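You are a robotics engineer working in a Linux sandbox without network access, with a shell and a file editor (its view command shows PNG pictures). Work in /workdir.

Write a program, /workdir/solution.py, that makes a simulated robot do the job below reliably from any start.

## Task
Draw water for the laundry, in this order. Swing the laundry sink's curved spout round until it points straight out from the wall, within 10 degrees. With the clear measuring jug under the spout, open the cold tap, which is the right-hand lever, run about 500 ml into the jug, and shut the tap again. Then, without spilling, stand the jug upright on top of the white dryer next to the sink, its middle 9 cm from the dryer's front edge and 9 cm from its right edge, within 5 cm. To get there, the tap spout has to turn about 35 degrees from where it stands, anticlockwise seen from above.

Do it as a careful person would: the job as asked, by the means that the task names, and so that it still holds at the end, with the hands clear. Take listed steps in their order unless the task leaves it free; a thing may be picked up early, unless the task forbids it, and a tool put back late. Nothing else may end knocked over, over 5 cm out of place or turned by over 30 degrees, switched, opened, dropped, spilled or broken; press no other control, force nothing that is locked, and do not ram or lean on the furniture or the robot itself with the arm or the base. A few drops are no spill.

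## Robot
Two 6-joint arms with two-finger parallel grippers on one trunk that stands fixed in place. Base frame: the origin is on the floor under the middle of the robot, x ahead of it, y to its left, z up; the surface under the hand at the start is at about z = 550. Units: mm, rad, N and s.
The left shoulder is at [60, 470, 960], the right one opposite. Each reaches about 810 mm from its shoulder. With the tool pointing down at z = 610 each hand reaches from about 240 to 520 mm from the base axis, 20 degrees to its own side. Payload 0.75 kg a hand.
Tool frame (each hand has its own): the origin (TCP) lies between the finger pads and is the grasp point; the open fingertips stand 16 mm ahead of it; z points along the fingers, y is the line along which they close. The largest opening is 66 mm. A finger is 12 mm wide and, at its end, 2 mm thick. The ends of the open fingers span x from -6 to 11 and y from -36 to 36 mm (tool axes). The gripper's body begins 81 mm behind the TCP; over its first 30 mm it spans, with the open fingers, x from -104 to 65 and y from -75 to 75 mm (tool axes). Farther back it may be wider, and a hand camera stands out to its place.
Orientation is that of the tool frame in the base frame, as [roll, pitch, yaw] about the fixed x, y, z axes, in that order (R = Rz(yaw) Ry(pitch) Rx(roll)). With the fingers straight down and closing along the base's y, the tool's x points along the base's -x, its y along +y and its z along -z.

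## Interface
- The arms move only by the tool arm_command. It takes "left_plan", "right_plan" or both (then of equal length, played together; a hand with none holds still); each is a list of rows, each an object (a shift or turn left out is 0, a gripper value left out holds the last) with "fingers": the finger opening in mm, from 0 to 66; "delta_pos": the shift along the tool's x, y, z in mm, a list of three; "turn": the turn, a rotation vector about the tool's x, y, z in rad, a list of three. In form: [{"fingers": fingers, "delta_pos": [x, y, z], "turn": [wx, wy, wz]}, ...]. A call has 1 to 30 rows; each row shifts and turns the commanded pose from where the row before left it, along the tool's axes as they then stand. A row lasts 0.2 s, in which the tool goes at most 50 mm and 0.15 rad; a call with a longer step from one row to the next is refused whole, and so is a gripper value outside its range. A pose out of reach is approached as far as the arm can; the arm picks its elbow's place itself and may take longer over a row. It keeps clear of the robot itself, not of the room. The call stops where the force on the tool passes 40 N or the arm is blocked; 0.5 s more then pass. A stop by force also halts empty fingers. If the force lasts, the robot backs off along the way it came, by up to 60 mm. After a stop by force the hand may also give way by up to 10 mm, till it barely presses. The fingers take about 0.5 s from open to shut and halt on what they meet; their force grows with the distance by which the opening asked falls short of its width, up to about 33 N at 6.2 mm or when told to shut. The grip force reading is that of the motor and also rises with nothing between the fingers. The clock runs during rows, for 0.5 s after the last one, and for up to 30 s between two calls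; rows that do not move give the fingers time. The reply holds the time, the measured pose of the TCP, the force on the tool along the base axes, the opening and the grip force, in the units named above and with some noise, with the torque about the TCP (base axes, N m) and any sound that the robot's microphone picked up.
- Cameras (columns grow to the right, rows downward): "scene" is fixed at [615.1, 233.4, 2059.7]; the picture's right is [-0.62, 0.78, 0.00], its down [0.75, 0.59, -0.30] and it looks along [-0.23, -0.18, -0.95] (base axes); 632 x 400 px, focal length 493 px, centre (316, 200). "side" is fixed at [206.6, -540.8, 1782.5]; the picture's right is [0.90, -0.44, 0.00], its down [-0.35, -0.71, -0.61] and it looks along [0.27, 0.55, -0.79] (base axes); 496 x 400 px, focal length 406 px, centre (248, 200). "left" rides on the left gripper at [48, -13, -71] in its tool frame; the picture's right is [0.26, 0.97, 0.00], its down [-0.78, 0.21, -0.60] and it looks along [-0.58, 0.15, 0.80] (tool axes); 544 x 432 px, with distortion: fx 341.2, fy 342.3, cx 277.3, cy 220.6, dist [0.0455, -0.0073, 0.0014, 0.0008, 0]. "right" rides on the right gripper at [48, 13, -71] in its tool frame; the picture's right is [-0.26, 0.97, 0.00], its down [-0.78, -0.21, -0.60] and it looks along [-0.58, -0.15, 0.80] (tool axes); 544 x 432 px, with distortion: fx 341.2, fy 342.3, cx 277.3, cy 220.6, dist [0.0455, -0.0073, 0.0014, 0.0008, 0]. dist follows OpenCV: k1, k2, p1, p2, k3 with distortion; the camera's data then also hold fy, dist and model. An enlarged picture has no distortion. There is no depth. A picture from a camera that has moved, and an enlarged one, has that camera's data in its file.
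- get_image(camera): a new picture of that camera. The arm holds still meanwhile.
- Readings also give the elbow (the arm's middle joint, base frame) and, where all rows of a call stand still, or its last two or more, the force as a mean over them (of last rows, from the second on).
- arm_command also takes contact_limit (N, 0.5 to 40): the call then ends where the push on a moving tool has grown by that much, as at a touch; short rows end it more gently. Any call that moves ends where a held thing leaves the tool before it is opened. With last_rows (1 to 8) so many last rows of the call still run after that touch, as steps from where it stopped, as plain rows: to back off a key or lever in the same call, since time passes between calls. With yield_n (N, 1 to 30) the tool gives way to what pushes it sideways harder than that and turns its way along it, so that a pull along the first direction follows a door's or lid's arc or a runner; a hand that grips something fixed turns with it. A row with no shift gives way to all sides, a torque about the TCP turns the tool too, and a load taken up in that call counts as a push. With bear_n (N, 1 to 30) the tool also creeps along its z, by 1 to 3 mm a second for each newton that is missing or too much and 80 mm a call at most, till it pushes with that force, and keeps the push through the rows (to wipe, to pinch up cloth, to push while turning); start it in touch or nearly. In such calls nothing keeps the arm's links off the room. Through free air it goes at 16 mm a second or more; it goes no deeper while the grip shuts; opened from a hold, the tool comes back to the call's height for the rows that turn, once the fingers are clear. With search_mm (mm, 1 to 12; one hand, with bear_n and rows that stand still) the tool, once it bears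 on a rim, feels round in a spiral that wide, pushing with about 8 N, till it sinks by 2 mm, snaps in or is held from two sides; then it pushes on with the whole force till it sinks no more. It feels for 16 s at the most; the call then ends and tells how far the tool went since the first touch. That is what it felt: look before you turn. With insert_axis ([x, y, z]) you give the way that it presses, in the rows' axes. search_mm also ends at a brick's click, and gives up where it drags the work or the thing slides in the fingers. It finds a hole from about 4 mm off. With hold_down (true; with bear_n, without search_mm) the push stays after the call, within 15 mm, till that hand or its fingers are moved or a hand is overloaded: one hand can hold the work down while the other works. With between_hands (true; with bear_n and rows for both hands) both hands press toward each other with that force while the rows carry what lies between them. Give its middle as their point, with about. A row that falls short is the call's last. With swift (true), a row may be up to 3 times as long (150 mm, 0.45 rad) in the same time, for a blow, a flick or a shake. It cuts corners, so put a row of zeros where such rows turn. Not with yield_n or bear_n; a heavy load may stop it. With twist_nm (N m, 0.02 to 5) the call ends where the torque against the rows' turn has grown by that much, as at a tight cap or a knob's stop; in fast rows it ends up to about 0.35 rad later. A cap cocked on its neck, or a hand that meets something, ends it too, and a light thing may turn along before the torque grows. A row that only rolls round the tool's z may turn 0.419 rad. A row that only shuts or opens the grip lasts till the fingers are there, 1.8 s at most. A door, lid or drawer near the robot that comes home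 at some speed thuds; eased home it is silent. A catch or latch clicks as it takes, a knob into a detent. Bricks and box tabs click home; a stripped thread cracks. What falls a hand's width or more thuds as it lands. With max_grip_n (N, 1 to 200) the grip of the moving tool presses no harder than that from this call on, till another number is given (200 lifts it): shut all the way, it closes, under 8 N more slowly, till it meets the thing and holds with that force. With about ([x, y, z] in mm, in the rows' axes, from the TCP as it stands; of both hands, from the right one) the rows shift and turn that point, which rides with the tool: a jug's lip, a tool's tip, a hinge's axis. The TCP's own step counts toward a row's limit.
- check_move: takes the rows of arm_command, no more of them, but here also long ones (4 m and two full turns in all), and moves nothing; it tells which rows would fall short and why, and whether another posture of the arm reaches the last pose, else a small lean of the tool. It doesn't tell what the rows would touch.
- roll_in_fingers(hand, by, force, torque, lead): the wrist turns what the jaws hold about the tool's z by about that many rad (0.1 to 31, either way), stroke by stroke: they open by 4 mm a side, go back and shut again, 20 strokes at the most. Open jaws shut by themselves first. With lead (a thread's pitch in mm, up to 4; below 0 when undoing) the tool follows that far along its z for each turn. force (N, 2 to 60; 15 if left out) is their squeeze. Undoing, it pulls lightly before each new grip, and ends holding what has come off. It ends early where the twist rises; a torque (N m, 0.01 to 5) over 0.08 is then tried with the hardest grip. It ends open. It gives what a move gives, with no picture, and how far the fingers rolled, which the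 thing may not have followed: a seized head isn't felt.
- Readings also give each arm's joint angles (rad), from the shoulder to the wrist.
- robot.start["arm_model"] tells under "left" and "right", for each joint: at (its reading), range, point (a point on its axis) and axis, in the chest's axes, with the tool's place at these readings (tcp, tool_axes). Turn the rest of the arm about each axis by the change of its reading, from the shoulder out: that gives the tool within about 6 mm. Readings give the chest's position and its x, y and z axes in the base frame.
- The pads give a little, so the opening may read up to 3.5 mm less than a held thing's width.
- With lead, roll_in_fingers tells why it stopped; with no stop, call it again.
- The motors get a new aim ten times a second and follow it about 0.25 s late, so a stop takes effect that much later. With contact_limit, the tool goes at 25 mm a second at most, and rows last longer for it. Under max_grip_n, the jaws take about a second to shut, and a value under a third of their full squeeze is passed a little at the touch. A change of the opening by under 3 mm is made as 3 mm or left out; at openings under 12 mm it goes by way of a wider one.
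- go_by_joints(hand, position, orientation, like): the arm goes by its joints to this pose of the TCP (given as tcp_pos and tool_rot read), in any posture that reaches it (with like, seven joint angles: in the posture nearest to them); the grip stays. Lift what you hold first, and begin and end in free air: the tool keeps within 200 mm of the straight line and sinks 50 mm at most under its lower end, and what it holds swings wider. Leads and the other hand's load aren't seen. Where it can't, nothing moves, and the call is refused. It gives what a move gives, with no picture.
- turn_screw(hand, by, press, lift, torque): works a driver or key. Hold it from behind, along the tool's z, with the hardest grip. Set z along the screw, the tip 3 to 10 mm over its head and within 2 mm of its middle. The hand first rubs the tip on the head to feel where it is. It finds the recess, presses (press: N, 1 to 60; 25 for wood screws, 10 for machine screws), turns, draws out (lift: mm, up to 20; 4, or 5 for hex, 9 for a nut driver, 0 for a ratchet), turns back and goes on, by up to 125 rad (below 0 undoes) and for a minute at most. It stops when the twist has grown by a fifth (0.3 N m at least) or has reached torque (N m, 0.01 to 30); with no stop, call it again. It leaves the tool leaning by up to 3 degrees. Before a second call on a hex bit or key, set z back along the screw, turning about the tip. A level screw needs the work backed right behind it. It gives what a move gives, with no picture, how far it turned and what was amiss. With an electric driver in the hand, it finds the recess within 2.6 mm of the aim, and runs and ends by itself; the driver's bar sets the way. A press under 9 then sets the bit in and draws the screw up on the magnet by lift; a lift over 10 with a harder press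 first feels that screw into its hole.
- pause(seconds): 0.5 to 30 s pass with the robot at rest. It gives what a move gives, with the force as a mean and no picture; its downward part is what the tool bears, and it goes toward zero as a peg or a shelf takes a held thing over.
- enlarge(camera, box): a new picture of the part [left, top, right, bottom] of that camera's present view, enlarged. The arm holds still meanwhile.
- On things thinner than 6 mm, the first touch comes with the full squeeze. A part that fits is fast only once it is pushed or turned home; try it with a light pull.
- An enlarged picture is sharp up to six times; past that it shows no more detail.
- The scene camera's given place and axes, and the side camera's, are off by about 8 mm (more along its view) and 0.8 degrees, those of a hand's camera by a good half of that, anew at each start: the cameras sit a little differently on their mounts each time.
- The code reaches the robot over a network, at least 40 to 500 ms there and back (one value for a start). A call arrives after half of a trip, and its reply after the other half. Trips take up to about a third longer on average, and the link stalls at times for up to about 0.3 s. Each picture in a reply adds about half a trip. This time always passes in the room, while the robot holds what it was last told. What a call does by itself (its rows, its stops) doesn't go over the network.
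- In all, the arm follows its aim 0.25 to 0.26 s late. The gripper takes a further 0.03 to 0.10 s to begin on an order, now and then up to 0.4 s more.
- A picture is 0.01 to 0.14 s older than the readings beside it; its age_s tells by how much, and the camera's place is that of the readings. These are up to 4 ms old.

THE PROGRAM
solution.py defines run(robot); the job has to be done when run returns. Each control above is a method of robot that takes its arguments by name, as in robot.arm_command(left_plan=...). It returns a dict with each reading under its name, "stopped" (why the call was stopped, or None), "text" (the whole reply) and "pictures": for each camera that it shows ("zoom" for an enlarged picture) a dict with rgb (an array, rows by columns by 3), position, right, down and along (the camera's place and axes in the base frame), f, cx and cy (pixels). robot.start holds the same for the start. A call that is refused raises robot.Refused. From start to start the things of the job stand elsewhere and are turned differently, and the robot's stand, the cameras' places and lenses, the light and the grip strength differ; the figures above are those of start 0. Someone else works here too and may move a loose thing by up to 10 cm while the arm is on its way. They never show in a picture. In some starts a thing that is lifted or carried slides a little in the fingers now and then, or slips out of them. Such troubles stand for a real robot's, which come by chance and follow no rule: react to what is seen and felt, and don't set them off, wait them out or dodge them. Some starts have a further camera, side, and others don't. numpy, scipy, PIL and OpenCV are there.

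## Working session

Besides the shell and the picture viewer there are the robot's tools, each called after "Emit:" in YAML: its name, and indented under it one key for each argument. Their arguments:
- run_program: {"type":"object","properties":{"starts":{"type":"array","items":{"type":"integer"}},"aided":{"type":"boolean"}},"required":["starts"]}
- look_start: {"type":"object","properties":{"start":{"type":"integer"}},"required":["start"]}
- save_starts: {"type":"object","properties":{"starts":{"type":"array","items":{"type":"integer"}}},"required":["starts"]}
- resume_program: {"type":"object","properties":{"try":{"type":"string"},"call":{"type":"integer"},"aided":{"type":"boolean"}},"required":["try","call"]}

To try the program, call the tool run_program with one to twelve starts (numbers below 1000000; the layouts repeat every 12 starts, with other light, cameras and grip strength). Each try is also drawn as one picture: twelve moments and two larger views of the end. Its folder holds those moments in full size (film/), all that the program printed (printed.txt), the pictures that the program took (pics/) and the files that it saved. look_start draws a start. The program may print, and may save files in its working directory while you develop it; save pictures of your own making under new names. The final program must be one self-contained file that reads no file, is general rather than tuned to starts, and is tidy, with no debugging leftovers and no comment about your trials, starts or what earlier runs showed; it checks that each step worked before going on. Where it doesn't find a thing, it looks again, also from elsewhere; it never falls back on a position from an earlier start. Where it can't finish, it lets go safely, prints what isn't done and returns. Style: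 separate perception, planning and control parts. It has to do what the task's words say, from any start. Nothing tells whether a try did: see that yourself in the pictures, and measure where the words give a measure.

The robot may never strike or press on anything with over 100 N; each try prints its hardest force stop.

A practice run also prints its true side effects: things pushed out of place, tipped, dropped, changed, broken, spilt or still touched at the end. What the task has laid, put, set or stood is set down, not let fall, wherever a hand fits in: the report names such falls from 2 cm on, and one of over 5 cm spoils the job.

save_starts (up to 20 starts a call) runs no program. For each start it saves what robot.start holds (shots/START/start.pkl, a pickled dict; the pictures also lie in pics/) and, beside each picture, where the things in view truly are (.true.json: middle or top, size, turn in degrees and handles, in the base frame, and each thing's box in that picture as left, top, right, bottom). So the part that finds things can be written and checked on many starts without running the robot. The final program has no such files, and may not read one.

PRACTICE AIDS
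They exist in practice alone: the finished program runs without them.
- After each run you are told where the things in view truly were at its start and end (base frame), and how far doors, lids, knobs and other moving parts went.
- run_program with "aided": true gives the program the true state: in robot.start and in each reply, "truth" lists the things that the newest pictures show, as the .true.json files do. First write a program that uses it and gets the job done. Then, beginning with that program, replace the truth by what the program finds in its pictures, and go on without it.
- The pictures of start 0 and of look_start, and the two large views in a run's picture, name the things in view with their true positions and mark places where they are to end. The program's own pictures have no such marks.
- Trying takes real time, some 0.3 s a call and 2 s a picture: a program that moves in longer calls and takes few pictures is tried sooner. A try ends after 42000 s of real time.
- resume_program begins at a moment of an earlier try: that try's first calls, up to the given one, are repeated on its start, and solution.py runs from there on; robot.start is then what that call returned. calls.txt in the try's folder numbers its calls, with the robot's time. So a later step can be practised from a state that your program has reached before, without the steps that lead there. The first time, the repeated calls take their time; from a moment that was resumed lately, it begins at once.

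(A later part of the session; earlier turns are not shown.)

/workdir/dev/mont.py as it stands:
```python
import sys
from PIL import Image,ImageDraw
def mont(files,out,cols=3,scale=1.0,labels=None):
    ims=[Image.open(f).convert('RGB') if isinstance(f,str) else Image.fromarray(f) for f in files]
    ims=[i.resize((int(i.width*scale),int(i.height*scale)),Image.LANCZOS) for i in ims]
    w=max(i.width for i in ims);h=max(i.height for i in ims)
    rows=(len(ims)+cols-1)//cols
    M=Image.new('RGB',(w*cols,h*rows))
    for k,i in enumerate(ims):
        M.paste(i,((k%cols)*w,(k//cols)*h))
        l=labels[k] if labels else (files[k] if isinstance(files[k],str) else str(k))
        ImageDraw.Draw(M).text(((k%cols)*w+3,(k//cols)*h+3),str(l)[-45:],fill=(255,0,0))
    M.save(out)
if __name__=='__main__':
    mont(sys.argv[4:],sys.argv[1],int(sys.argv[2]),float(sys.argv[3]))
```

```bash
cd /workdir/dev; cat src/30_things.py src/40_eyes.py
```

```text
# --------------------------------------------------------------------------------------
# Perception: the things of the job
# --------------------------------------------------------------------------------------

class Sink(Frame):
    """The sink, as a frame under the tap's pivot with x toward the wall."""

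    FLOOR, RIM = 551.0, 860.0
    FRONT, BACK, SIDE, WALL = -545.0, -54.7, 280.4, 8.5     # outside of the rim, its width
    FLOOR_FRONT, FLOOR_BACK, FLOOR_SIDE = -505.0, -87.0, 255.0
    LEDGE_BACK, LEDGE_SIDE = 52.0, 277.6
    DRAIN = np.array([-269.0, 0.0, 552.0])
    MIDDLE, DIAGONAL = np.array([-254.0, 20.0, FLOOR]), radians(-140)   # room to right a jug
    SPOUT_REACH, SPOUT_KNEE, OUTLET = 190.0, 1114.0, 1061.0
    LEVER_HUB, LEVER_LENGTH = 910.0, 87.0

    @classmethod
    def outline(cls):
        def rim(inset):
            corners = [(cls.BACK - 38, cls.SIDE - 38), (cls.FRONT + 38, cls.SIDE - 38),
                       (cls.FRONT + 38, 38 - cls.SIDE), (cls.BACK - 38, 38 - cls.SIDE)]
            return np.vstack([arc(x, y, cls.RIM, 38 - inset, i * np.pi / 2, (i + 1) * np.pi / 2, 7)
                              for i, (x, y) in enumerate(corners)])

        inner = rim(cls.WALL)
        ledge = [[x, y * cls.LEDGE_SIDE, cls.RIM] for x, y in
                 ((-42, -1), (cls.LEDGE_BACK, -1), (cls.LEDGE_BACK, 1), (-42, 1))]
        return (Outline.path(rim(0), 16, 1) + Outline.path(np.vstack([inner, inner[0]]), 16, -1)
                + Outline.path(ledge, 16, 1) + Outline.path(arc(*cls.DRAIN, 30.2), 6, -1)
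                + Outline.path(arc(*cls.DRAIN, 20.4), 8, 1))

    def in_sight(self, eye, points):
        """Which points the sink's own walls do not hide from an eye."""
        eye, points = self.to_local(eye), self.to_local(points)
        low = points[:, 2] < self.RIM - 20
        if eye[2] < self.RIM + 20:
            return low
        share = (self.RIM - points[:, 2:]) / (eye[2] - points[:, 2:])
        x, y, _ = (points + share * (eye - points)).T
        return ~low | ((x > self.FRONT + self.WALL) & (x < self.BACK)
                       & (np.abs(y) < self.SIDE - self.WALL))

    def landmarks(self, eye):
        outline = self.outline().placed(self.origin, self.axes)
        return outline.only(self.in_sight(eye, outline.points))

    def drain_disc(self):
        return self.to_base(arc(*self.DRAIN, 47))

    def clearance(self, points):
        """The least gap between points and the sink's inner walls."""
        x, y, z = self.to_local(points).T
        front, back, side = (np.interp(z, [self.FLOOR, self.RIM], limits) for limits in (
            (self.FLOOR_FRONT, self.FRONT + self.WALL), (self.FLOOR_BACK, self.BACK - self.WALL),
            (self.FLOOR_SIDE, self.SIDE - self.WALL)))
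        return np.min([x - front, back - x, side - np.abs(y)])

    def spout_point(self, angle, height):
        """On the line through the outlet; the angle is 0 when the spout points straight out."""
        return self.to_base(rot_z(angle) @ [-self.SPOUT_REACH, 0, height])

    def spout_angle_at(self, point):
        return bearing(-self.to_local(point))

    def spout_outline(self, eye, angle):
        bend = self.SPOUT_REACH / 2
        arch = arc(-bend, self.SPOUT_KNEE, 0, bend, 0.6, np.pi, 20)[:, [0, 2, 1]]
        axes = self.axes @ rot_z(angle)
        return tube(np.vstack([arch, [-self.SPOUT_REACH, 0, self.OUTLET]]),
                    (eye - self.origin) @ axes, 8, 10.5, 10.5).placed(self.origin, axes)

    def lever_point(self, angle, radius):
        """On the cold lever, which is shut at angle 0 and opens away from the wall."""
        return self.to_base([-radius * np.sin(angle), -60.7 - 0.184 * radius,
                             self.LEVER_HUB + radius * np.cos(angle)])

    def lever_angle_at(self, point):
        x, _, z = self.to_local(point)
        return np.arctan2(-x, z - self.LEVER_HUB)

    def lever_outline(self, eye, angle):
        ends = [self.lever_point(angle, radius) for radius in (25, self.LEVER_LENGTH - 2)]
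        return tube(ends, eye, 3, 5, 5)


def find_angle(view, outline_at, angles, blur):
    """The angle at which a turning part shows best, and how well."""
    scores = [view.score(outline_at(view.position, angle), blur) for angle in angles]
    return angles[np.argmax(scores)], max(scores)


def find_upright(view, outline, xs, ys, yaws, blur):
    """The places of a grid where an outline shows best, the best first."""
    places = grid(xs, ys, yaws)
    scores = scan(view, outline, places * [1, 1, 0], from_rotvec(places * [0, 0, 1]), blur)
    return places[np.argsort(-scores)]


def find_sink(picture):
    """The sink in the picture of a fixed camera, with the quality of the match."""
    view, outline = View(picture), Sink.outline()
    sparse = outline.only(np.arange(len(outline.points)) % 2 == 0)
    rough = find_upright(view, sparse, 800 + span(160, 10), -250 + span(250, 10),
                         span(radians(16), radians(2)), 2.0)[0]

    def model(place, guess):
        frame, guessed = Sink(*place), Sink(*guess)
        points = guessed.to_base(outline.points)
        keep = view.shows(points) & guessed.in_sight(view.position, points)
        return [(view, outline.only(keep).placed(frame.origin, frame.axes))]

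    place, _, match = refine(model, rough, rough, np.diag([15, 15, radians(2)]) ** 2)
    return Sink(*place), match


class Jug(Frame):
    """The jug, as a frame in the middle of its base with x toward its handle."""

    HEIGHT, TOP_RADIUS, FOOT_RADIUS, WALL, BOTTOM = 145.5, 59.7, 50.0, 2.5, 4.0
    LIP, LIP_WIDTH = 12.0, 0.31
    HANDLE = np.array([[62, 0, 134], [84, 0, 134], [92, 0, 130], [96, 0, 121], [94, 0, 36]])
    SCALE = np.array([5.5, 22.5, 38.1, 53.7, 68.4, 82.5, 96.2, 109.7, 122.5])
    VOLUMES = 125.0 * np.arange(len(SCALE))     # ml at these marks
    MIDDLE = 13.5                               # from the axis, if the handle counts too

    @classmethod
    def at(cls, point, yaw):
        return cls(point[0], point[1], yaw, point[2])

    def raised(self, height):
        return self.at(self.origin + height * UP, self.yaw)

    @classmethod
    def radius(cls, height):
        return cls.FOOT_RADIUS + (cls.TOP_RADIUS - cls.FOOT_RADIUS) * height / cls.HEIGHT

    @staticmethod
    def weight(volume):
        return 1.3 + 0.00981 * volume

    @classmethod
    def body(cls, eye, lip=0.0):
        rim = arc(0, 0, cls.HEIGHT, cls.TOP_RADIUS, count=97)
        bulge = lip * np.exp(-(np.linspace(-np.pi, np.pi, 97) / cls.LIP_WIDTH) ** 2)
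        rim[:, :2] *= 1 + bulge[:, None] / cls.TOP_RADIUS
        outline = Outline.path(rim, 6) + Outline.path(arc(0, 0, cls.BOTTOM, cls.FOOT_RADIUS), 9)
        half = np.arccos(min(cls.radius(eye[2]) / np.hypot(*eye[:2]), 1.0))
        for angle in bearing(eye) + np.array([half, -half]):
            ends = np.array([[cls.radius(height), 0, height] for height in (10.0, 130.0)])
            outline += Outline.path(ends @ rot_z(angle).T, 8)
        return outline

    @classmethod
    def from_handle(cls, eye):
        """What an eye close behind the handle sees."""
        root = arc(0, 0, 0, 1, count=25)[:, [2, 0, 1]] * [0, 11, 4.3] + [58.5, 0, 132]
        return (cls.body(eye, cls.LIP) + Outline.path(root, 2.5)
                + tube(cls.HANDLE[-2:] - [1, 0, 0], eye, 5, 11.3, 4.5))

    def outline(self, eye):
        eye = self.to_local(eye)
        outline = self.body(eye, self.LIP) + tube(self.HANDLE, eye, 6, 12, 4.5)
        for index, height in enumerate(self.SCALE[1:]):
            ends = radians([-111, -94 if index % 2 else -102])
            outline += Outline.path(arc(0, 0, height, self.radius(height), *ends, 4), 4)
        return outline.placed(self.origin, self.axes)


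def fit_jug(views, jug, reaches=(7, 5, 4, 3, 2)):
    """Refine a jug's place; returns it with the match in the parts that are in sight."""
    height = jug.origin[2]

    def model(place, guess):
        return [(view, Jug(*place, height).outline(view.position).only(
            view.shows(Jug(*guess, height).outline(view.position).points))) for view in views]

    place, _, match = refine(model, jug.vector(), jug.vector(),
                             np.diag([6, 6, radians(8)]) ** 2, reaches)
    return Jug(*place, height), match


def jug_score(views, jug, blur):
    return np.mean([view.score(jug.outline(view.position), blur) for view in views])


def find_jug(views, middle, half):
    """The upright jug within `half` of a point of the surface it stands on, and its score."""
    places = middle + grid(span(half, 3.0), span(half, 3.0), [0.0])
    scores = np.zeros(len(places))
    blurs = [1.5 * view.focal[0] / np.linalg.norm(middle - view.position) for view in views]
    for view, blur in zip(views, blurs):
        eye = view.position - middle
        body = Jug.body(np.array([np.hypot(*eye[:2]), 0, eye[2]]))
        facing = np.outer(bearing((view.position - places).T), UP)
        scores += scan(view, body, places, from_rotvec(facing), blur)
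    found = []
    for _ in range(3):
        x, y, z = place = places[scores.argmax()]
        scores[np.linalg.norm(places - place, axis=1) < 12] = -np.inf
        turned = [Jug(x, y, yaw, z) for yaw in radians(np.arange(0, 360, 4))]
        jug = max(turned, key=lambda jug: jug_score(views, jug, np.mean(blurs)))
        found.append(fit_jug(views, jug)[0])
    return max(((jug, jug_score(views, jug, 0.0)) for jug in found), key=lambda pair: pair[1])


def water_in(view, jug):
    """Millilitres in the jug, from the blue-green disc of the water's surface; 0 if none shows."""
    heights, tint = np.arange(Jug.BOTTOM, Jug.HEIGHT - 5, 0.5), view.tint()

    def round_edge(margin):
        rings = [arc(0, 0, height, Jug.radius(height) - Jug.WALL + margin) for height in heights]
        return sample(tint, view.project(jug.to_base(rings)))

    contrast = np.clip(round_edge(-3) - round_edge(3), -0.05, 0.05).mean(axis=1)
    if contrast.max() < 0.015:
        return 0.0
    return np.interp(heights[contrast.argmax()], Jug.SCALE, Jug.VOLUMES)


class Seat:
    """How the hand sits on the jug: across its handle, with the fingertips propped on its wall.

    `tilt` is the angle between the fingers and the jug's axis, `height` that of the fingertips,
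    and `gap` how far they have come off the wall. The rest is the jug's small play between them.
    """

    TILT, HEIGHT = radians(34), 61.0        # steep enough to stay firm if the handle slides a bit
    PLAY = np.array([radians(3), 3.0, 2.0, 2.0, radians(1.5), radians(2)])
    BAR = Outline.path(Jug.HANDLE, 2).points

    def __init__(self, tilt=TILT, height=HEIGHT, gap=0.0, side=0.0, roll=0.0, yaw=0.0):
        self.tilt, self.height, self.gap = tilt, height, gap
        axes = rot_z(yaw) @ rot_x(roll) @ tool_axes(np.pi, tilt)
        tips = np.array([Jug.radius(height) - 1 + gap, side, height])
        self.hold = tips - FINGERTIP * axes[:, 2], axes

    def jug_pose(self, tool):
        axes = tool[1] @ self.hold[1].T
        return tool[0] - axes @ self.hold[0], axes

    def opening(self):
        """What the fingers read: they flare, so the nearer their tips the handle is, the more."""
        across, _, along = ((self.BAR - self.hold[0]) @ self.hold[1]).T
        depth = FINGERTIP - along
        between = (depth > -5) & (across > -7.5 - 0.33 * depth) & (across < 14.5 + 0.19 * depth)
        return 21.3 - 0.19 * depth[between].min(initial=200)

    def slide(self):
        """How far the jug has moved in the fingers from a fresh grip."""
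        return max(80 * (self.tilt - self.TILT), self.height - self.HEIGHT)


HANGING = Seat(radians(105), 125.0, 20.0)   # the fingertips have only the handle's top corner
HANGING_OPENING = 17.3


def find_seat(view, tool, opening, volume, last):
    """The hand's seat on the jug, from its own camera and from how wide the fingers stand.

    The jug's foot and the water's edge, which stays level, tell the tilt and the height. It takes
    clear evidence to leave `last`.
    """
    finger = np.array([[-3, -1, 17], [10, -1, 17], [-3, 3, 17], [10, 3, 17],
                       [-26, 2, -55], [24, 2, -55], [-26, 42, -55], [24, 42, -55]])
    for side in (1, -1):
        view.hide((finger + [0, opening / 2, 0]) * [1, side, 1] @ tool[1].T + tool[0])
    origin, axes = last.jug_pose(tool)
    body, tint = Jug.from_handle((view.position - origin) @ axes), view.tint()
    level = np.interp(volume, Jug.VOLUMES, Jug.SCALE)
    facing = bearing(axes[:, 0])
    surface = Outline.path(arc(0, 0, 0, Jug.radius(level) - Jug.WALL, facing + 1.3, facing + 5), 5)
    foot = Outline.path(arc(0, 0, Jug.BOTTOM, Jug.FOOT_RADIUS - Jug.WALL, -1.6, 1.6), 5)

    def water(seat):
        """The border of the tinted part: the near side of the foot, the far side of the surface."""
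        origin, axes = Seat(*seat).jug_pose(tool)
        return foot.placed(origin, axes) + surface.placed(origin + level * axes[:, 2], np.eye(3))

    def outline(seat):
        return body.placed(*Seat(*seat).jug_pose(tool)) + water(seat)

    def model(seat, guess):
        return [(view, outline(seat).only(view.shows(outline(guess).points)))]

    def scores_of(seats, blur):
        origins, axes = map(np.array, zip(*(Seat(*seat).jug_pose(tool) for seat in seats)))
        borders = [water(seat) for seat in seats]
        pixels, inward = view.trace(np.array([border.points for border in borders]),
                                    np.array([border.tangents for border in borders]))
        inside, outside = pixels + 2 * inward, pixels - 6 * inward
        seen = (sample(view.free, inside) > 0.9) & (sample(view.free, outside) > 0.9)
        contrast = np.clip((sample(tint, inside) - sample(tint, outside)) / 0.04, -1, 1)
        edge = (view.evidence(pixels, inward, blur=blur) + 0.5 * contrast * seen).mean(axis=1)
        moved = np.hypot(Jug.FOOT_RADIUS * (seats[:, 0] - last.tilt), seats[:, 1] - last.height)
        unlikely = np.tanh(moved / 14) + (misfit(seats) / 1.5) ** 2
        return scan(view, body, origins, axes, blur) + 0.4 * edge - 0.04 * unlikely

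    def misfit(seats):
        return np.abs([Seat(*seat[:2]).opening() - opening for seat in seats])

    seats = grid(radians(np.arange(28, 90, 2.5)), np.arange(55, 126, 2.0))
    seats = seats[misfit(seats) <= misfit(seats).min() + 2]
    scores, starts = scores_of(seats, 2.5), [[last.tilt, last.height]]
    for _ in range(4):
        starts.append(seats[scores.argmax()])
        scores[np.all(np.abs(seats - starts[-1]) < [radians(6), 6], axis=1)] = -np.inf
    found = np.array([refine(model, start, start, np.diag(Seat.PLAY ** 2), (9, 6, 4, 3, 2))[0]
                      for start in np.pad(starts, ((0, 0), (0, 4)))])
    scores = scores_of(found, 0.0)
    DBG[:]=zip(scores,found)  # dev
    find_seat.score = scores.max()  # dev
    return Seat(*found[scores.argmax(), :2])
DBG=[]; find_seat.score=0.  # dev


class Dryer(Frame):
    """The dryer, as a frame in the front right corner of its top."""

    TOP = 850.0
    EDGES = (Outline.path([[0, 420, 0], [0, 10, 0]], 10, 1)
             + Outline.path([[10, 0, 0], [480, 0, 0]], 10, 1))

    def outline(self):
        return self.EDGES.placed(self.origin, self.axes)

    def asked_spot(self):
        return self.to_base([SPOT_FROM_EDGES, SPOT_FROM_EDGES, 0])


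def find_dryer(view, sink):
    """The dryer to the left of the sink, with the quality of the match.

    Its front shows many edges side by side; that of the top is the one with none just inside it.
    """
    xs, ys = Sink.FRONT + span(100, 2.0), Sink.SIDE + 140 + span(110, 2.0)
    corners = sink.to_base(grid(xs, ys, [Dryer.TOP]))
    candidates = []
    for yaw in sink.yaw + span(radians(6), radians(0.5)):
        edges = Dryer(0, 0, yaw).outline()
        shown = view.evidence(*view.trace(edges.points + corners[:, None], edges.tangents),
                              edges.light).reshape(len(xs), len(ys), -1)
        scores = 0.0
        for axis in (0, 1):
            edge = shown[..., np.abs(edges.tangents[:, axis]) < 0.5].mean(axis=2)
            inside = np.max([np.roll(edge, -steps, axis) for steps in range(3, 13)], axis=0)
            scores = scores + (edge - 1.5 * np.maximum(inside, 0)) / 2
        candidates.append((scores.max(), *corners[scores.argmax(), :2], yaw))
    match, *place = max(candidates)
    return Dryer(*place, Dryer.TOP), match


def clutter(view, dryer, spots, radius):
    """For each spot on the dryer, the share of the top round it that shows texture or edges."""
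    detail = np.abs(smooth(view.grey, 1.0) - smooth(view.grey, 2.0))
    disc = grid(span(radius, 3.0), span(radius, 3.0), [0.0])
    points = spots[:, None] + disc[np.linalg.norm(disc, axis=1) < radius]
    inland = dryer.to_local(points)[..., :2].min(axis=2) > 20
    return (inland & (sample(detail, view.project(points)) > 0.012)).mean(axis=1)
# --------------------------------------------------------------------------------------
# Perception: where the cameras and the hands truly are
# --------------------------------------------------------------------------------------

def as_seen(outline, view, error):
    """Move an outline so that the view shows it as a camera that is off by `error` would."""
    return outline.placed(-view.position - error[:3], np.eye(3)).placed(
        view.position, from_rotvec(-error[3:]))


def register(view, outline, covariance):
    """Error of a camera's pose (shift, turn), found from an outline of known place."""
    turn_spread = np.sqrt(np.trace(covariance[3:, 3:]) / 3)
    start = np.zeros(6)
    if turn_spread > radians(0.5):
        rays = outline.placed(-view.position, np.eye(3))
        rays = rays.only(unit(rays.points) @ view.axes[:, 2] > 0.5)
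        half = 3.5 * turn_spread
        turns = grid(span(half, radians(0.6)), span(half, radians(0.6)),
                     span(half, radians(1.4))) @ view.axes.T
        if len(rays.points):
            origins = np.tile(view.position, (len(turns), 1))
            start[3:] = turns[scan(view, rays, origins, from_rotvec(-turns), 2.5).argmax()]

    def model(error, guess):
        return [(view, as_seen(outline, view, error).only(
            view.shows(as_seen(outline, view, guess).points)))]

    return refine(model, start, np.zeros(6), covariance, (7, 6, 4, 3, 3, 2, 2))


def finger_outline():
    """The ends of the open fingers as the hand's camera sees them, in the tool frame."""
    def finger(side):
        upper, lower = np.array([8.5, 33.0 * side, 15.6]), np.array([-1.7, 33.0 * side, 15.6])
        outer = upper + [0, side, 0]
        return (Outline.path([outer + [5.8, 14.0 * side, -30], outer], 2.5, -side)
                + Outline.path([upper, lower], 1.3, -side)
                + Outline.path([lower, lower + [-10.3, 2.7 * side, -30]], 2.5, -side))

    return finger(1) + finger(-1)


def mask_fingers(view):
    """Leave out the dark shapes that reach in from the lower border of a hand's picture."""
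    level = np.log(30 + 0.33 * np.percentile(view.rgb.mean(axis=2), 80))
    dark = cv2.morphologyEx((smooth(view.grey, 1.5) < level).astype(np.uint8), cv2.MORPH_OPEN,
                            np.ones((5, 5), np.uint8))
    labels = cv2.connectedComponents(dark)[1]
    third = view.size[1] // 3
    fingers = np.isin(labels, np.r_[labels[-1], labels[third:, 0], labels[third:, -1]]) & (dark > 0)
    view.free = 1 - cv2.dilate(fingers.astype(np.float32), np.ones((9, 9), np.uint8))


class Eye:
    """A hand's camera. Each look at the sink also teaches it the errors of its arm.

    The errors are a shift of the arm's foot, an offset of each joint and the camera's seat
    on the gripper; a Kalman filter keeps them and hands the first two to the arm.
    """

    SPREAD = np.r_[20, 20, 3,
                   radians([1.2, 0.8, 0.8, 2.2, 1.0, 2.2]),
                   [4.5] * 3, radians([0.3] * 3)]
    PER_PICTURE = np.r_[[1.5] * 3, radians([0.25] * 3)]
    GOOD_MATCH, FAIR_MATCH = 0.45, 0.3      # the latter will do if it brings no surprise

    def __init__(self, robot, arm):
        self.robot, self.arm = robot, arm
        self.errors, self.covariance = np.zeros(15), np.diag(self.SPREAD ** 2)
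        self.residue = np.zeros(6)      # what the newest picture showed beyond the filter
        self.view = None

    def _effect(self, view, of_arm=True):
        """Shift and turn of the camera for each of the errors."""
        effect = np.zeros((6, 15))
        effect[:3, 9:12] = effect[3:, 12:] = self.arm.chain.pose(self.arm.read)[1]
        if of_arm:
            effect[:3, :3] = np.eye(3)
            effect[:, 3:9] = self.arm.chain.jacobian(self.arm.read, view.position)
        return effect

    def _learn(self, effect, expected, error, left):
        gain = self.covariance @ effect.T @ np.linalg.inv(expected)
        self.errors = self.errors + gain @ error
        self.covariance = self.covariance - gain @ (expected - left) @ gain.T
        self.arm.shift, self.arm.offset = self.errors[:3], self.errors[3:9]
        return error - effect @ gain @ error

    def _place(self, view):
        view.move(self._effect(view) @ self.errors + self.residue)
        return view

    def find_fingers(self, picture):
        """Learn the camera's seat from where the open fingers show."""
        view = View(picture)
        position, axes = self.arm.chain.pose(self.arm.read)
        fingers = finger_outline().placed(position, axes)
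        shifts = grid(span(13, 1.0), span(13, 1.0), span(13.5, 1.5))
        scores = view.evidence(*view.trace(fingers.points - shifts[:, None], fingers.tangents),
                               fingers.light, blur=2.5).mean(axis=1)
        effect = self._effect(view, of_arm=False)
        expected = effect @ self.covariance @ effect.T + np.diag((self.PER_PICTURE / 3) ** 2)
        error, left, match = refine(lambda error, _: [(view, as_seen(fingers, view, error))],
                                    np.r_[shifts[scores.argmax()], 0, 0, 0], np.zeros(6),
                                    expected, (8, 6, 4, 3, 2))
        if match > 0.7:
            self._learn(effect, expected, error, left)
        return match > 0.7

    def take(self, picture, landmarks=None):
        """Place a picture truly; `landmarks(eye position)` gives the outline to check it by."""
        view = View(picture)
        mask_fingers(view)
        self.residue, effect = np.zeros(6), self._effect(view)
        self._place(view)
        view.match = 0.0
        if landmarks is not None:
            expected = effect @ self.covariance @ effect.T + np.diag(self.PER_PICTURE ** 2)
            error, left, view.match = register(view, landmarks(view.position), expected)
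            as_expected = np.all(np.abs(error) < 2 * self.PER_PICTURE)
            if (view.match > (self.FAIR_MATCH if as_expected else self.GOOD_MATCH)
                    and error @ np.linalg.solve(expected, error) < 40):
                self.residue = self._learn(effect, expected, error, left)
                view.move(error)
            else:
                view.match = 0.0
        self.view = view
        return view

    def look(self, landmarks=None):
        hand = self.arm.hand
        return self.take(self.robot.get_image(camera=hand)["pictures"][hand], landmarks)

    def zoom(self, point, half_height):
        """An enlarged picture round a point, from where the last look was taken."""
        view = self.view
        depth = max((point - view.position) @ view.axes[:, 2], 50.0)
        share = half_height * view.focal[1] / depth / view.size[1]
        half = np.clip(share, 1 / 12, 1 / 2) * view.size
        middle = np.clip(view.project(point), half, view.size - half)
        box = np.r_[np.ceil(middle - half), np.floor(middle + half)].astype(int).tolist()
        return self.take_zoom(self.robot.enlarge(camera=self.arm.hand, box=box)["pictures"]["zoom"])

    def take_zoom(self, picture):
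        close = self._place(View(picture))
        rows, columns = np.indices(close.grey.shape)
        rays = (np.dstack([columns, rows]) - close.centre) / close.focal
        close.free = sample(self.view.free, self.view.centre + self.view.focal * rays)
        return close
```

```bash
cd /workdir/dev; ls ../runs | tail -15; cat t30.py; cat brief.py; d=$(ls -d ../runs/041*130*); echo $d; tail -40 $d/notes.txt
```

```text
038_start13
039_start13
040_start13
041_start120
041_start121
041_start122
041_start123
041_start124
041_start125
041_start126
041_start127
041_start128
041_start129
041_start130
041_start131
from data import *
run=sys.argv[1]; rs=[tuple(map(int,a.split('-'))) for a in sys.argv[2:]]
for n,tag,name,k,q in readlog('/workdir/runs/'+run):
    if any(a<=n<=b for a,b in rs) and 'right_joint angles' in q:
        t=[t for t in q.get('truth',[]) if t['name']=='measuring jug']
        p=np.array(q['right_tcp_pos']);R=Rotation.from_euler('xyz',q['right_tool_rot']).as_matrix()
        s=''
        if t:
            t=t[0];c=(np.array(t['centre'])-p)@R;h=(np.array(t['handles'][0])-p)@R
            s=f"c={c} h={h} tilt {t['tilt']} foot {t['foot_top_z'][0]}"
        print(n,name[:6],len(k.get('right_plan',[])),q['clock'],'z',p[2],'w',q['right_gripper_width'],'gf',q['right_finger_force'],s,[l for l in q['text'].split('\n') if 'sound' in l or 'hear' in l][:1])
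import sys,re,glob
for d in sorted(sum((glob.glob('/workdir/runs/'+a+'*') for a in sys.argv[1:]),[])):
    L=[l.rstrip() for l in open(d+'/notes.txt')]; out=[]; water=[]
    for l in L:
        w=l.split(); k=w[2]; body=l.split(k,1)[1].split('|')[0].strip()
        if k=='water': water.append(round(float(w[3]))); continue
        if k=='jug':
            m=re.match(r'\[(.*?)\] yaw (\S+) (\S+)(?: true \[(.*?)\] yaw (\S+))?',body); p=[float(x) for x in m[1].split()]
            if m[4]: t=[float(x) for x in m[4].split()]; out.append(f'j{m[3][1:]}({p[0]-t[0]:.0f},{p[1]-t[1]:.0f},{(int(m[2])-int(m[5])+180)%360-180})')
            else: out.append(f'j{m[3][1:]}')
        elif k=='seat':
            b=body.split(); out.append(f'S{float(b[0]):.0f}/{float(b[1]):.0f}{b[2][1:]}'+(f'[{float(b[6]):.0f},t{b[4]}]' if len(b)>6 else '')+('' if 12.7<float(re.search(r'w=(\S+)',l)[1])<13.4 else 'w'+re.search(r'w=(\S+)',l)[1]))
        elif k=='lever': b=body.split(); out.append(f'L{b[0]}@{b[1]}'+(f'[{b[3]}]' if len(b)>3 else ''))
        elif k in('spout','left','flow','placed','sink'): out.append(k+':'+'/'.join(body.split()))
        elif k=='dryer': out.append('dryer:'+','.join(re.findall(r'-?\d+\.?\d*',body)[i] for i in (0,1,3,4,5,7,8)))
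        elif k in('lower','rest','released','lifted') and 'foot' in body: b=body.split(); out.append(f'{k}(t{b[1]},s{float(b[3]):.0f},z{float(b[5]):.0f})')
        elif k in('pinch','pressed','rest'): out.append(k.upper())
    print(d.split('/')[-1],L[-1].split()[0]+'s',' '.join(out),'| water',water[:2],water[-5:])
../runs/041_start130
104.2 #97 water 269.23 true 31.2
105.1 #99 water 289.26 true 31.3
106.1 #101 water 313.30 true 31.3
107.1 #103 water 333.33 true 31.4
108.0 #105 water 357.37 true 31.5
109.0 #107 water 381.80 true 31.5
110.0 #109 water 377.55 true 31.6
111.0 #111 water 437.07 true 31.6
111.9 #113 water 466.84 true 31.7
112.9 #114 flow 23.97 0.21
112.9 #114 lead [27.7 -3.2] true 31.7 | e=[-2.   4.6 -6.3] F=[19.  4. -3.] w=10.4 q=[2, 44, 72, -57, -24, 48]
115.5 #115 lead [-1.9 -3.2] true 0.1 | e=[-3.   5.1 -4.5] F=[-33.  -4.   5.] w=10.4 q=[2, 51, 57, -72, -21, 68]
115.5 #115 closed true 0.1 | e=[-3.   5.1 -4.5] F=[-33.  -4.   5.] w=10.4 q=[2, 51, 57, -72, -21, 68]
117.9 #118 lever -0.20 0.89 true -0.0
122.3 #121 pressed 1.80 true -0.0 | e=[-0.5 -0.6 -7.4] F=[-24.  -3.   4.] w=4.6 q=[1, 45, 68, -64, -23, 56]
123.3 #123 lever -0.80 0.89 true -0.0
130.3 #130 jug [-183.6    8.3] yaw -130 0.55 true [-187.1    6.2] yaw -131 tilt 0
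130.3 #133 jug [-184.5    8.1] yaw -130 0.62 true [-187.1    6.2] yaw -131 tilt 0
130.3 #134 water 505.32 true -0.0
130.3 #135 water 500.89 true -0.0
130.3 #136 water 500.89 true -0.0
130.3 #136 deliver_jug | e=[-1.2 -1.5 -2.4] F=[-1. -0.  4.] w=65.8 q=[19, 17, 109, -2, 54, 0]
136.9 #138 jug [-185.8   10.1] yaw -122 0.55 true [-187.6    7.3] yaw -123 tilt 0
148.6 #146 lifted tilt 7 seat 40.5 foot 551.0 tool 33.8 | e=[-2.2  3.  -1.6] F=[ 14.   3. -22.] w=13.9 q=[5, 58, 93, 75, 24, -117]
148.6 #147 seat 40.46 63.97 0.34 tilt 7 seat 39.9 foot 552.0 tool 33.8 | e=[-2.2  3.  -1.6] F=[ 14.   3. -22.] w=13.9 q=[5, 58, 93, 75, 24, -117]
150.0 #149 seat 40.80 63.86 0.36 tilt 0 seat 41.1 foot 596.0 tool 40.8 | e=[-0.6  1.3 -1.2] F=[ 15.   2. -22.] w=13.9 q=[3, 54, 97, 90, 28, -133]
151.4 #151 seat 40.96 63.98 0.37 tilt 0 seat 40.6 foot 620.0 tool 41.1 | e=[-1.1  1.8 -1.5] F=[ 14.   3. -22.] w=13.9 q=[3, 50, 100, 87, 28, -129]
152.8 #153 seat 40.93 64.78 0.36 tilt 0 seat 40.6 foot 645.0 tool 41.0 | e=[-0.8  1.6 -1.4] F=[ 15.   2. -22.] w=13.9 q=[3, 46, 101, 82, 28, -124]
154.3 #155 seat 40.88 63.89 0.38 tilt 0 seat 41.4 foot 671.0 tool 41.1 | e=[-0.7  1.6 -1.3] F=[ 16.   2. -20.] w=13.9 q=[2, 42, 102, 77, 29, -118]
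157.1 #157 seat 46.93 64.93 0.37 tilt 5 seat 46.1 foot 767.0 tool 41.5 | e=[1.1 2.  3.7] F=[ 15.   3. -17.] w=13.9 q=[-3, 11, 131, 71, 33, -116]
160.6 #159 seat 41.90 97.30 0.07 tilt 81 seat 126.6 foot 527.0 tool 45.1 | e=[16.3  3.3 26. ] F=[-11.  -2.  17.] w=15.1 q=[5, 52, 103, 116, 26, -149]
162.2 #160 lower tilt 81 seat 126.4 foot 527.0 tool 45.5 | e=[16.5  5.9 27.1] F=[11.  3. -5.] w=14.8 q=[5, 51, 104, 117, 27, -151]
166.8 #162 rest tilt 81 seat 127.8 foot 527.0 tool 46.9 | e=[24.1  4.4 35.6] F=[-13.  -1.  34.] w=14.8 q=[4, 52, 103, 119, 28, -152]
168.0 #163 released tilt 83 seat 127.5 foot 514.0 tool 45.4 | e=[17.5  4.1 22.8] F=[-6. -0. 17.] w=66.1 q=[4, 53, 103, 118, 28, -152]
174.5 #167 left 0.67
176.1 #169 left 0.57
176.1 #172 jug [-267.5    1.6] yaw 80 0.14 true [-343.   32.] yaw 138 tilt 86
180.2 #176 jug [-354.6    7.9] yaw 23 0.14 true [-343.   32.] yaw 138 tilt 86
184.4 #180 jug [-268.6    1.8] yaw 80 0.15 true [-343.   32.] yaw 138 tilt 86
187.9 #181 released tilt 86 seat -56.6 foot 501.0 tool 0.6 | e=[-1.4 -1.1 -2.9] F=[ 2. -0.  5.] w=65.8 q=[19, 17, 109, -3, 54, 1]
```

```bash
cd /workdir/dev; python3 t30.py 041_start130 136-164; cat data.py | head -60; grep -n "" ../runs/041_start130/calls.txt | sed -n 136,165p | cut -c1-260
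```

```text
137 go_by_ 0 136.9 z 678.7 w 65.8 gf 0.2 c=[-46.8 -13.7  97. ] h=[ 17.1 -21.1  47.2] tilt 0 foot 550.0 []
139 arm_co 5 139.2 z 625.3 w 65.8 gf 0.0 c=[-46.3 -12.4  33.5] h=[ 17.6 -20.3 -16.3] tilt 0 foot 550.0 []
140 arm_co 1 140.0 z 625.6 w 65.8 gf 0.0 c=[-45.6 -15.1  32.9] h=[ 18.7 -22.4 -16.4] tilt 0 foot 550.0 []
141 arm_co 1 140.8 z 629.2 w 65.8 gf 0.0 c=[-41.9 -15.5  35.7] h=[ 21.9 -22.6 -14.4] tilt 0 foot 550.0 []
142 arm_co 2 141.8 z 621.3 w 65.8 gf 0.0 c=[-39.7 -12.5  25. ] h=[ 23.9 -19.6 -25.3] tilt 0 foot 550.0 []
143 arm_co 2 143.2 z 620.3 w 13.9 gf 33.0 c=[-47.  -12.5  28.3] h=[ 16.6  -6.8 -21.8] tilt 0 foot 550.0 []
144 go_by_ 0 144.6 z 620.3 w 13.9 gf 32.7 c=[-46.8 -12.4  28.2] h=[ 16.2  -7.5 -21.6] tilt 0 foot 550.0 []
145 go_by_ 0 146.5 z 620.3 w 13.9 gf 33.2 c=[-46.5 -12.3  28.1] h=[ 16.4  -7.4 -21.8] tilt 0 foot 550.0 []
146 arm_co 7 148.6 z 641.6 w 13.9 gf 33.0 c=[-40.5 -12.4  34.8] h=[ 17.2  -6.7 -21.9] tilt 7 foot 551.0 []
148 arm_co 2 150.0 z 668.7 w 13.9 gf 33.2 c=[-40.8 -15.4  34.5] h=[ 16.4  -9.3 -22.6] tilt 0 foot 596.0 []
150 arm_co 2 151.4 z 692.9 w 13.9 gf 33.0 c=[-41.4 -14.5  34.1] h=[ 16.3  -9.1 -22.5] tilt 0 foot 620.0 []
152 arm_co 2 152.8 z 717.8 w 13.9 gf 33.0 c=[-40.9 -14.6  33.5] h=[ 16.3  -8.8 -22.5] tilt 0 foot 645.0 []
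154 arm_co 2 154.3 z 744.3 w 13.9 gf 33.5 c=[-41.2 -14.2  33.2] h=[ 16.4  -7.6 -23.3] tilt 1 foot 671.0 []
156 arm_co 9 157.1 z 852.5 w 13.9 gf 32.8 c=[-38.2 -10.7  39.2] h=[ 14.4  -7.5 -21.5] tilt 5 foot 767.0 []
158 arm_co 12 160.6 z 685.4 w 15.1 gf 32.4 c=[59.8 -8.5 27. ] h=[  8.2  -9.9 -34.4] tilt 81 foot 527.0 []
160 arm_co 3 162.2 z 685.4 w 14.8 gf 33.1 c=[60.  -9.6 26.8] h=[  8.2 -10.9 -34.5] tilt 81 foot 527.0 []
161 arm_co 14 165.6 z 685.1 w 14.8 gf 33.5 c=[61.2 -8.1 24.2] h=[  7.4 -10.4 -35.2] tilt 81 foot 527.0 []
162 arm_co 3 166.8 z 685.1 w 14.8 gf 33.0 c=[60.9 -8.6 24.5] h=[  7.6 -10.2 -35.3] tilt 81 foot 527.0 []
163 arm_co 2 168.0 z 672.1 w 66.1 gf 0.9 c=[49.6 -7.9 20.9] h=[ -2.6  13.3 -36.9] tilt 83 foot 514.0 []
164 arm_co 6 169.8 z 736.9 w 65.8 gf 0.0 c=[ 79.6  69.3 102.8] h=[ 78.6 149.8  96.7] tilt 86 foot 537.0 []
import sys,pickle,glob,json,os
sys.path.insert(0,'/workdir/dev')
from lib import *
from PIL import Image
from mont import mont
np.set_printoptions(precision=1,suppress=True,linewidth=200)
def load(path):
    p=json.load(open(path.replace('.png','.json')));p['rgb']=np.array(Image.open(path).convert('RGB'));return p
def readlog(run):
    out=[]
    with open(run+'/log.pkl','rb') as f:
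        while True:
            try: out.append(pickle.load(f))
            except EOFError: return out
def shots(run):
    "(tag, camera, picture, last readings, truth) for each picture of a run"
    log=readlog(run);files=sorted(f for f in glob.glob(run+'/pics/*.png') if not os.path.basename(f).startswith('000'));last=log[0][4];T={};i=0;out=[]
    for n,tag,name,k,r in log:
        for t in r.get('truth',[]): T[t['name']]=t
        if 'clock' in r and 'right_joint angles' in r: last=r
        if name in('get_image','enlarge'):
            out.append(dict(tag=tag,cam=k['camera'],zoom=name=='enlarge',file=files[i],read=last,truth=dict(T),n=n));i+=1
    return log[0][4],out
def draw(v,outlines,scale=1,im=None,col=(255,0,0)):
    if im is None: im=cv2.resize(v.rgb,None,fx=scale,fy=scale,interpolation=cv2.INTER_CUBIC)
    for o in outlines:
        P=o.points if hasattr(o,'points') else np.array(o,float)
        if not len(P): continue
        for u in (v.project(P)+.5)*scale-.5:
            if np.abs(u).max()<5000: cv2.circle(im,tuple((u*16).astype(int).tolist()),int(14*max(1,scale*.7)),col,-1,cv2.LINE_AA,4)
    return im
def tjug(T):
    t=T['measuring jug']; y=radians(t['yaw']); return Frame(t['centre'][0]-13.5*np.cos(y),t['centre'][1]-13.5*np.sin(y),y)
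def tsink(T): return Frame(797,T['tap spout']['pivot'][1])
class Dummy:
    def __init__(s,st): s.start=st
def replay(run,true_sink=False,verbose=False):
    "calibrated views of a logged run"
    st,S=shots(run);r=Dummy(st);A={h:Arm(r,h) for h in('left','right')};E={h:Eye(r,A[h]) for h in A};T=tsink(S[-1]['truth'])
    sink=Sink(*T.vector()) if true_sink else find_sink(load(run+'/pics/000_scene.png'))[0]
    for h in A: E[h].find_fingers(load(run+f'/pics/000_{h}.png'))
    for s in S:
        h=s['cam']
        if h not in A: continue
        A[h]._note(s['read']);p=load(s['file'])
        if s['zoom']: s['view']=E[h].take_zoom(p)
        else:
            before=A[h].pose()[0];s['view']=E[h].take(p,sink.landmarks);s['jump']=A[h].pose()[0]-before
            if verbose: print(s['tag'],'match %.2f'%s['view'].match,'jump',s['jump'],'res',E[h].residue[:3],np.degrees(E[h].residue[3:]))
        s['pose']=A[h].pose()
    return sink,S,E
def states(run):
    out=[]
    with open(f'/workdir/runs/{run}/states.pkl','rb') as f:
        while True:
            try: n,s=pickle.load(f); out.append((n,pickle.loads(s)))
            except EOFError: return out
136:136 134.4 s enlarge
137:137 136.9 s go_by_joints
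138:138 137.0 s enlarge
139:139 139.2 s arm_command
140:140 140.0 s arm_command
141:141 140.8 s arm_command
142:142 141.8 s arm_command
143:143 143.2 s arm_command
144:144 144.6 s go_by_joints
145:145 146.5 s go_by_joints
146:146 148.6 s arm_command
147:147 148.7 s get_image
148:148 150.0 s arm_command
149:149 150.1 s get_image
150:150 151.4 s arm_command
151:151 151.5 s get_image
152:152 152.8 s arm_command
153:153 152.9 s get_image
154:154 154.3 s arm_command
155:155 154.4 s get_image
156:156 157.1 s arm_command
157:157 157.2 s get_image
158:158 160.6 s arm_command
159:159 160.7 s get_image
160:160 162.2 s arm_command
161:161 165.6 s arm_command
162:162 166.8 s arm_command
163:163 168.0 s arm_command
164:164 169.8 s arm_command
165:165 172.7 s go_by_joints
```

```bash
cd /workdir/dev; cat > t36.py <<'E'
import sys,glob,re
for d in sorted(sum((glob.glob('/workdir/runs/'+a+'*') for a in sys.argv[1:]),[])):
    L=[l.rstrip() for l in open(d+'/notes.txt')]
    out=[]
    for i,l in enumerate(L):
        if l.split()[2]=='lifted':
            J=[re.search(r'jug \[(.*?)\] yaw (\S+) \S+ true \[(.*?)\] yaw (\S+)',m) for m in L[:i]]
            J=[m for m in J if m][-2:]
            if len(J)==2: out.append(' -> '.join(f"[{' '.join(m[3].split())}] {m[4]}" for m in J)+' '+re.search(r'seat \S+',l)[0]+' '+re.search(r'w=\S+',l)[0])
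    print(d.split('/')[-1],out[:1])
E
python3 t36.py 041 040 039; cat hooks.py
```

```text
039_start13 ['[-190.8 -7.1] -139 -> [-190.8 -7.1] -139 seat 33.6 w=13.0']
040_start13 ['[-194.5 -6.5] -135 -> [-194.5 -6.5] -135 seat 33.7 w=13.0']
041_start120 ['[-200.8 -14.1] -139 -> [-200.8 -14.1] -139 seat 34.9 w=13.2']
041_start121 ['[-193.2 -6.9] -143 -> [-193.2 -6.9] -143 seat 34.8 w=13.0']
041_start122 ['[-197.7 -5.6] -147 -> [-197.7 -5.6] -147 seat 33.4 w=13.8']
041_start123 ['[-192.8 0.9] -139 -> [-192.8 0.9] -139 seat 33.6 w=13.0']
041_start124 ['[-195.9 3.7] -145 -> [-195.9 3.7] -145 seat 33.1 w=13.0']
041_start125 ['[-198.6 -2.8] -148 -> [-198.6 -2.8] -148 seat 33.9 w=12.9']
041_start126 ['[-190.8 4.9] -133 -> [-190.8 4.9] -133 seat 33.7 w=12.9']
041_start127 ['[-191.8 -7.1] -139 -> [-191.8 -7.1] -139 seat 33.9 w=13.0']
041_start128 ['[-198.5 -7.5] -135 -> [-198.5 -7.5] -135 seat 33.9 w=13.3']
041_start129 ['[-192.1 -2.8] -131 -> [-192.1 -2.8] -131 seat 34.0 w=12.9']
041_start130 ['[-187.1 6.2] -131 -> [-187.6 7.3] -123 seat 40.5 w=13.9']
041_start131 ['[-192.3 2.4] -136 -> [-192.3 2.4] -136 seat 34.6 w=13.0']
import pickle as _pickle, json as _json
np.set_printoptions(precision=1, suppress=True, linewidth=200)
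class Tap:
    "logs every call (without pixels) and keeps the newest truth"
    def __init__(s, robot):
        s._r=robot; s.start=robot.start; s.Refused=robot.Refused; s.truth={}; s.n=0; s.tag=''
        if 'arm_model' not in s.start:
            s.start=dict(s.start); s.start['arm_model']=_pickle.load(open('/workdir/shots/8/start.pkl','rb'))['arm_model']
        s._log('start',{},s.start)
    def _log(s,name,k,r):
        for t in r.get('truth',[]): s.truth[t['name']]=t
        q={a:b for a,b in r.items() if a!='pictures'}; q['pictures']={c:{a:b for a,b in p.items() if a!='rgb'} for c,p in r.get('pictures',{}).items()}
        with open('log.pkl','ab') as f: _pickle.dump((s.n,s.tag,name,k,q),f)
        s.n+=1
    def __getattr__(s,name):
        f=getattr(s._r,name)
        def g(**k):
            r=f(**k); s._log(name,k,r)
            if r.get('stopped'): print('STOP',s.n-1,s.tag,r['stopped'])
            return r
        return g
def show(A,name):
    p,R=A.pose(); g=A.chain.pose(A.goal+A.offset)[0]
    print(f'{name}: t={A.clock} p={p} e={p-g} dq={np.degrees(A.read-A.goal).round(2).tolist()} F={A.force} w={A.width} q={np.degrees(A.read).round(0)}')
def true_jug(r):
    t=r.truth['measuring jug']; y=radians(t['yaw']); return Frame(t['centre'][0]-13.5*np.cos(y),t['centre'][1]-13.5*np.sin(y),y)
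def snapshot(J):
    d=lambda o,skip:{k:v for k,v in o.__dict__.items() if k not in skip}
    def plain(v): return ('S',v.tilt,v.height,v.gap) if isinstance(v,Seat) else ('F',type(v).__name__,v.origin.copy(),v.yaw) if isinstance(v,Frame) else v
    return _pickle.dumps(dict(job={k:plain(v) for k,v in d(J,('robot','arm','left','eye','left_eye','note','dials')).items() if not isinstance(v,(View,Arm,Eye)) and not hasattr(v,'robot') and not callable(v)},
        arm=d(J.arm,('robot','chain','reply')),left=d(J.left,('robot','chain','reply')),eye=d(J.eye,('robot','arm','view')),left_eye=d(J.left_eye,('robot','arm','view'))))
def restore(J,run,call):
    with open(f'/workdir/runs/{run}/states.pkl','rb') as f:
        while True:
            n,s=_pickle.load(f)
            if n==call: break
    s=_pickle.loads(s)
    for k,v in s['job'].items(): setattr(J,k,globals()[v[1]](v[2][0],v[2][1],v[3],v[2][2]) if isinstance(v,tuple) and v[0]=='F' else v)
    if J.seat: J.seat=Seat(*J.seat[1:])
    for k in('arm','left','eye','left_eye'): getattr(J,k).__dict__.update(s[k])
    J.robot.n=call+1
def in_hand(r,A):
    t=r.truth['measuring jug']; p,R=A.pose(); c=(np.array(t['centre'])-p)@R; h=(np.array(t['handles'][0])-p)@R
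    return f"tilt {t['tilt']} seat {np.degrees(np.arctan2(c[0]-h[0],c[2]-h[2]))+84.6:.1f} foot {t['foot_top_z'][0]} tool {np.degrees(np.arccos(-R[2,2])):.1f}"
def noted(robot):
    r=Tap(robot); J=Job(r); out=open('notes.txt','w')
    def note(*w):
        A=J.arm; r.tag=w[0]; w=list(w); extra=''
        with open('states.pkl','ab') as f: _pickle.dump((r.n-1,snapshot(J)),f)
        if w[0]=='jug' and J.sink is not None:
            j=w[1]; w[1]=f'{J.sink.to_local(j.origin)[:2]} yaw {np.degrees(j.yaw-J.sink.yaw):.0f}'
            if 'measuring jug' in r.truth and 'tap spout' in r.truth:
                t=true_jug(r); extra=f" true {t.origin[:2]-r.truth['tap spout']['pivot'][:2]} yaw {np.degrees(t.yaw):.0f} tilt {r.truth['measuring jug']['tilt']}"
        elif w[0] in('seat','rest','lower','released','lifted') and 'measuring jug' in r.truth: extra=' '+in_hand(r,A)
        if w[0] in('lever','water','lead','closed','pressed') and 'cold tap' in r.truth: extra=f" true {r.truth['cold tap'].get('now')}"
        s=' '.join(f'{x:.2f}' if isinstance(x,float) else str(x) for x in w)+extra
        if w[0] not in('jug','water','lever','left','dryer','spout','pinch','sink','flow','placed'):
            p=A.pose()[0]; s+=f' | e={p-A.pose(A.goal+A.offset)[0]} F={A.force.round(0)} w={A.width} q={np.degrees(A.read).round(0).astype(int).tolist()}'
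        print(f'{max(A.clock,J.left.clock):5.1f} #{r.n-1}',s,file=out,flush=True)
    J.note=note
    return r,J
```

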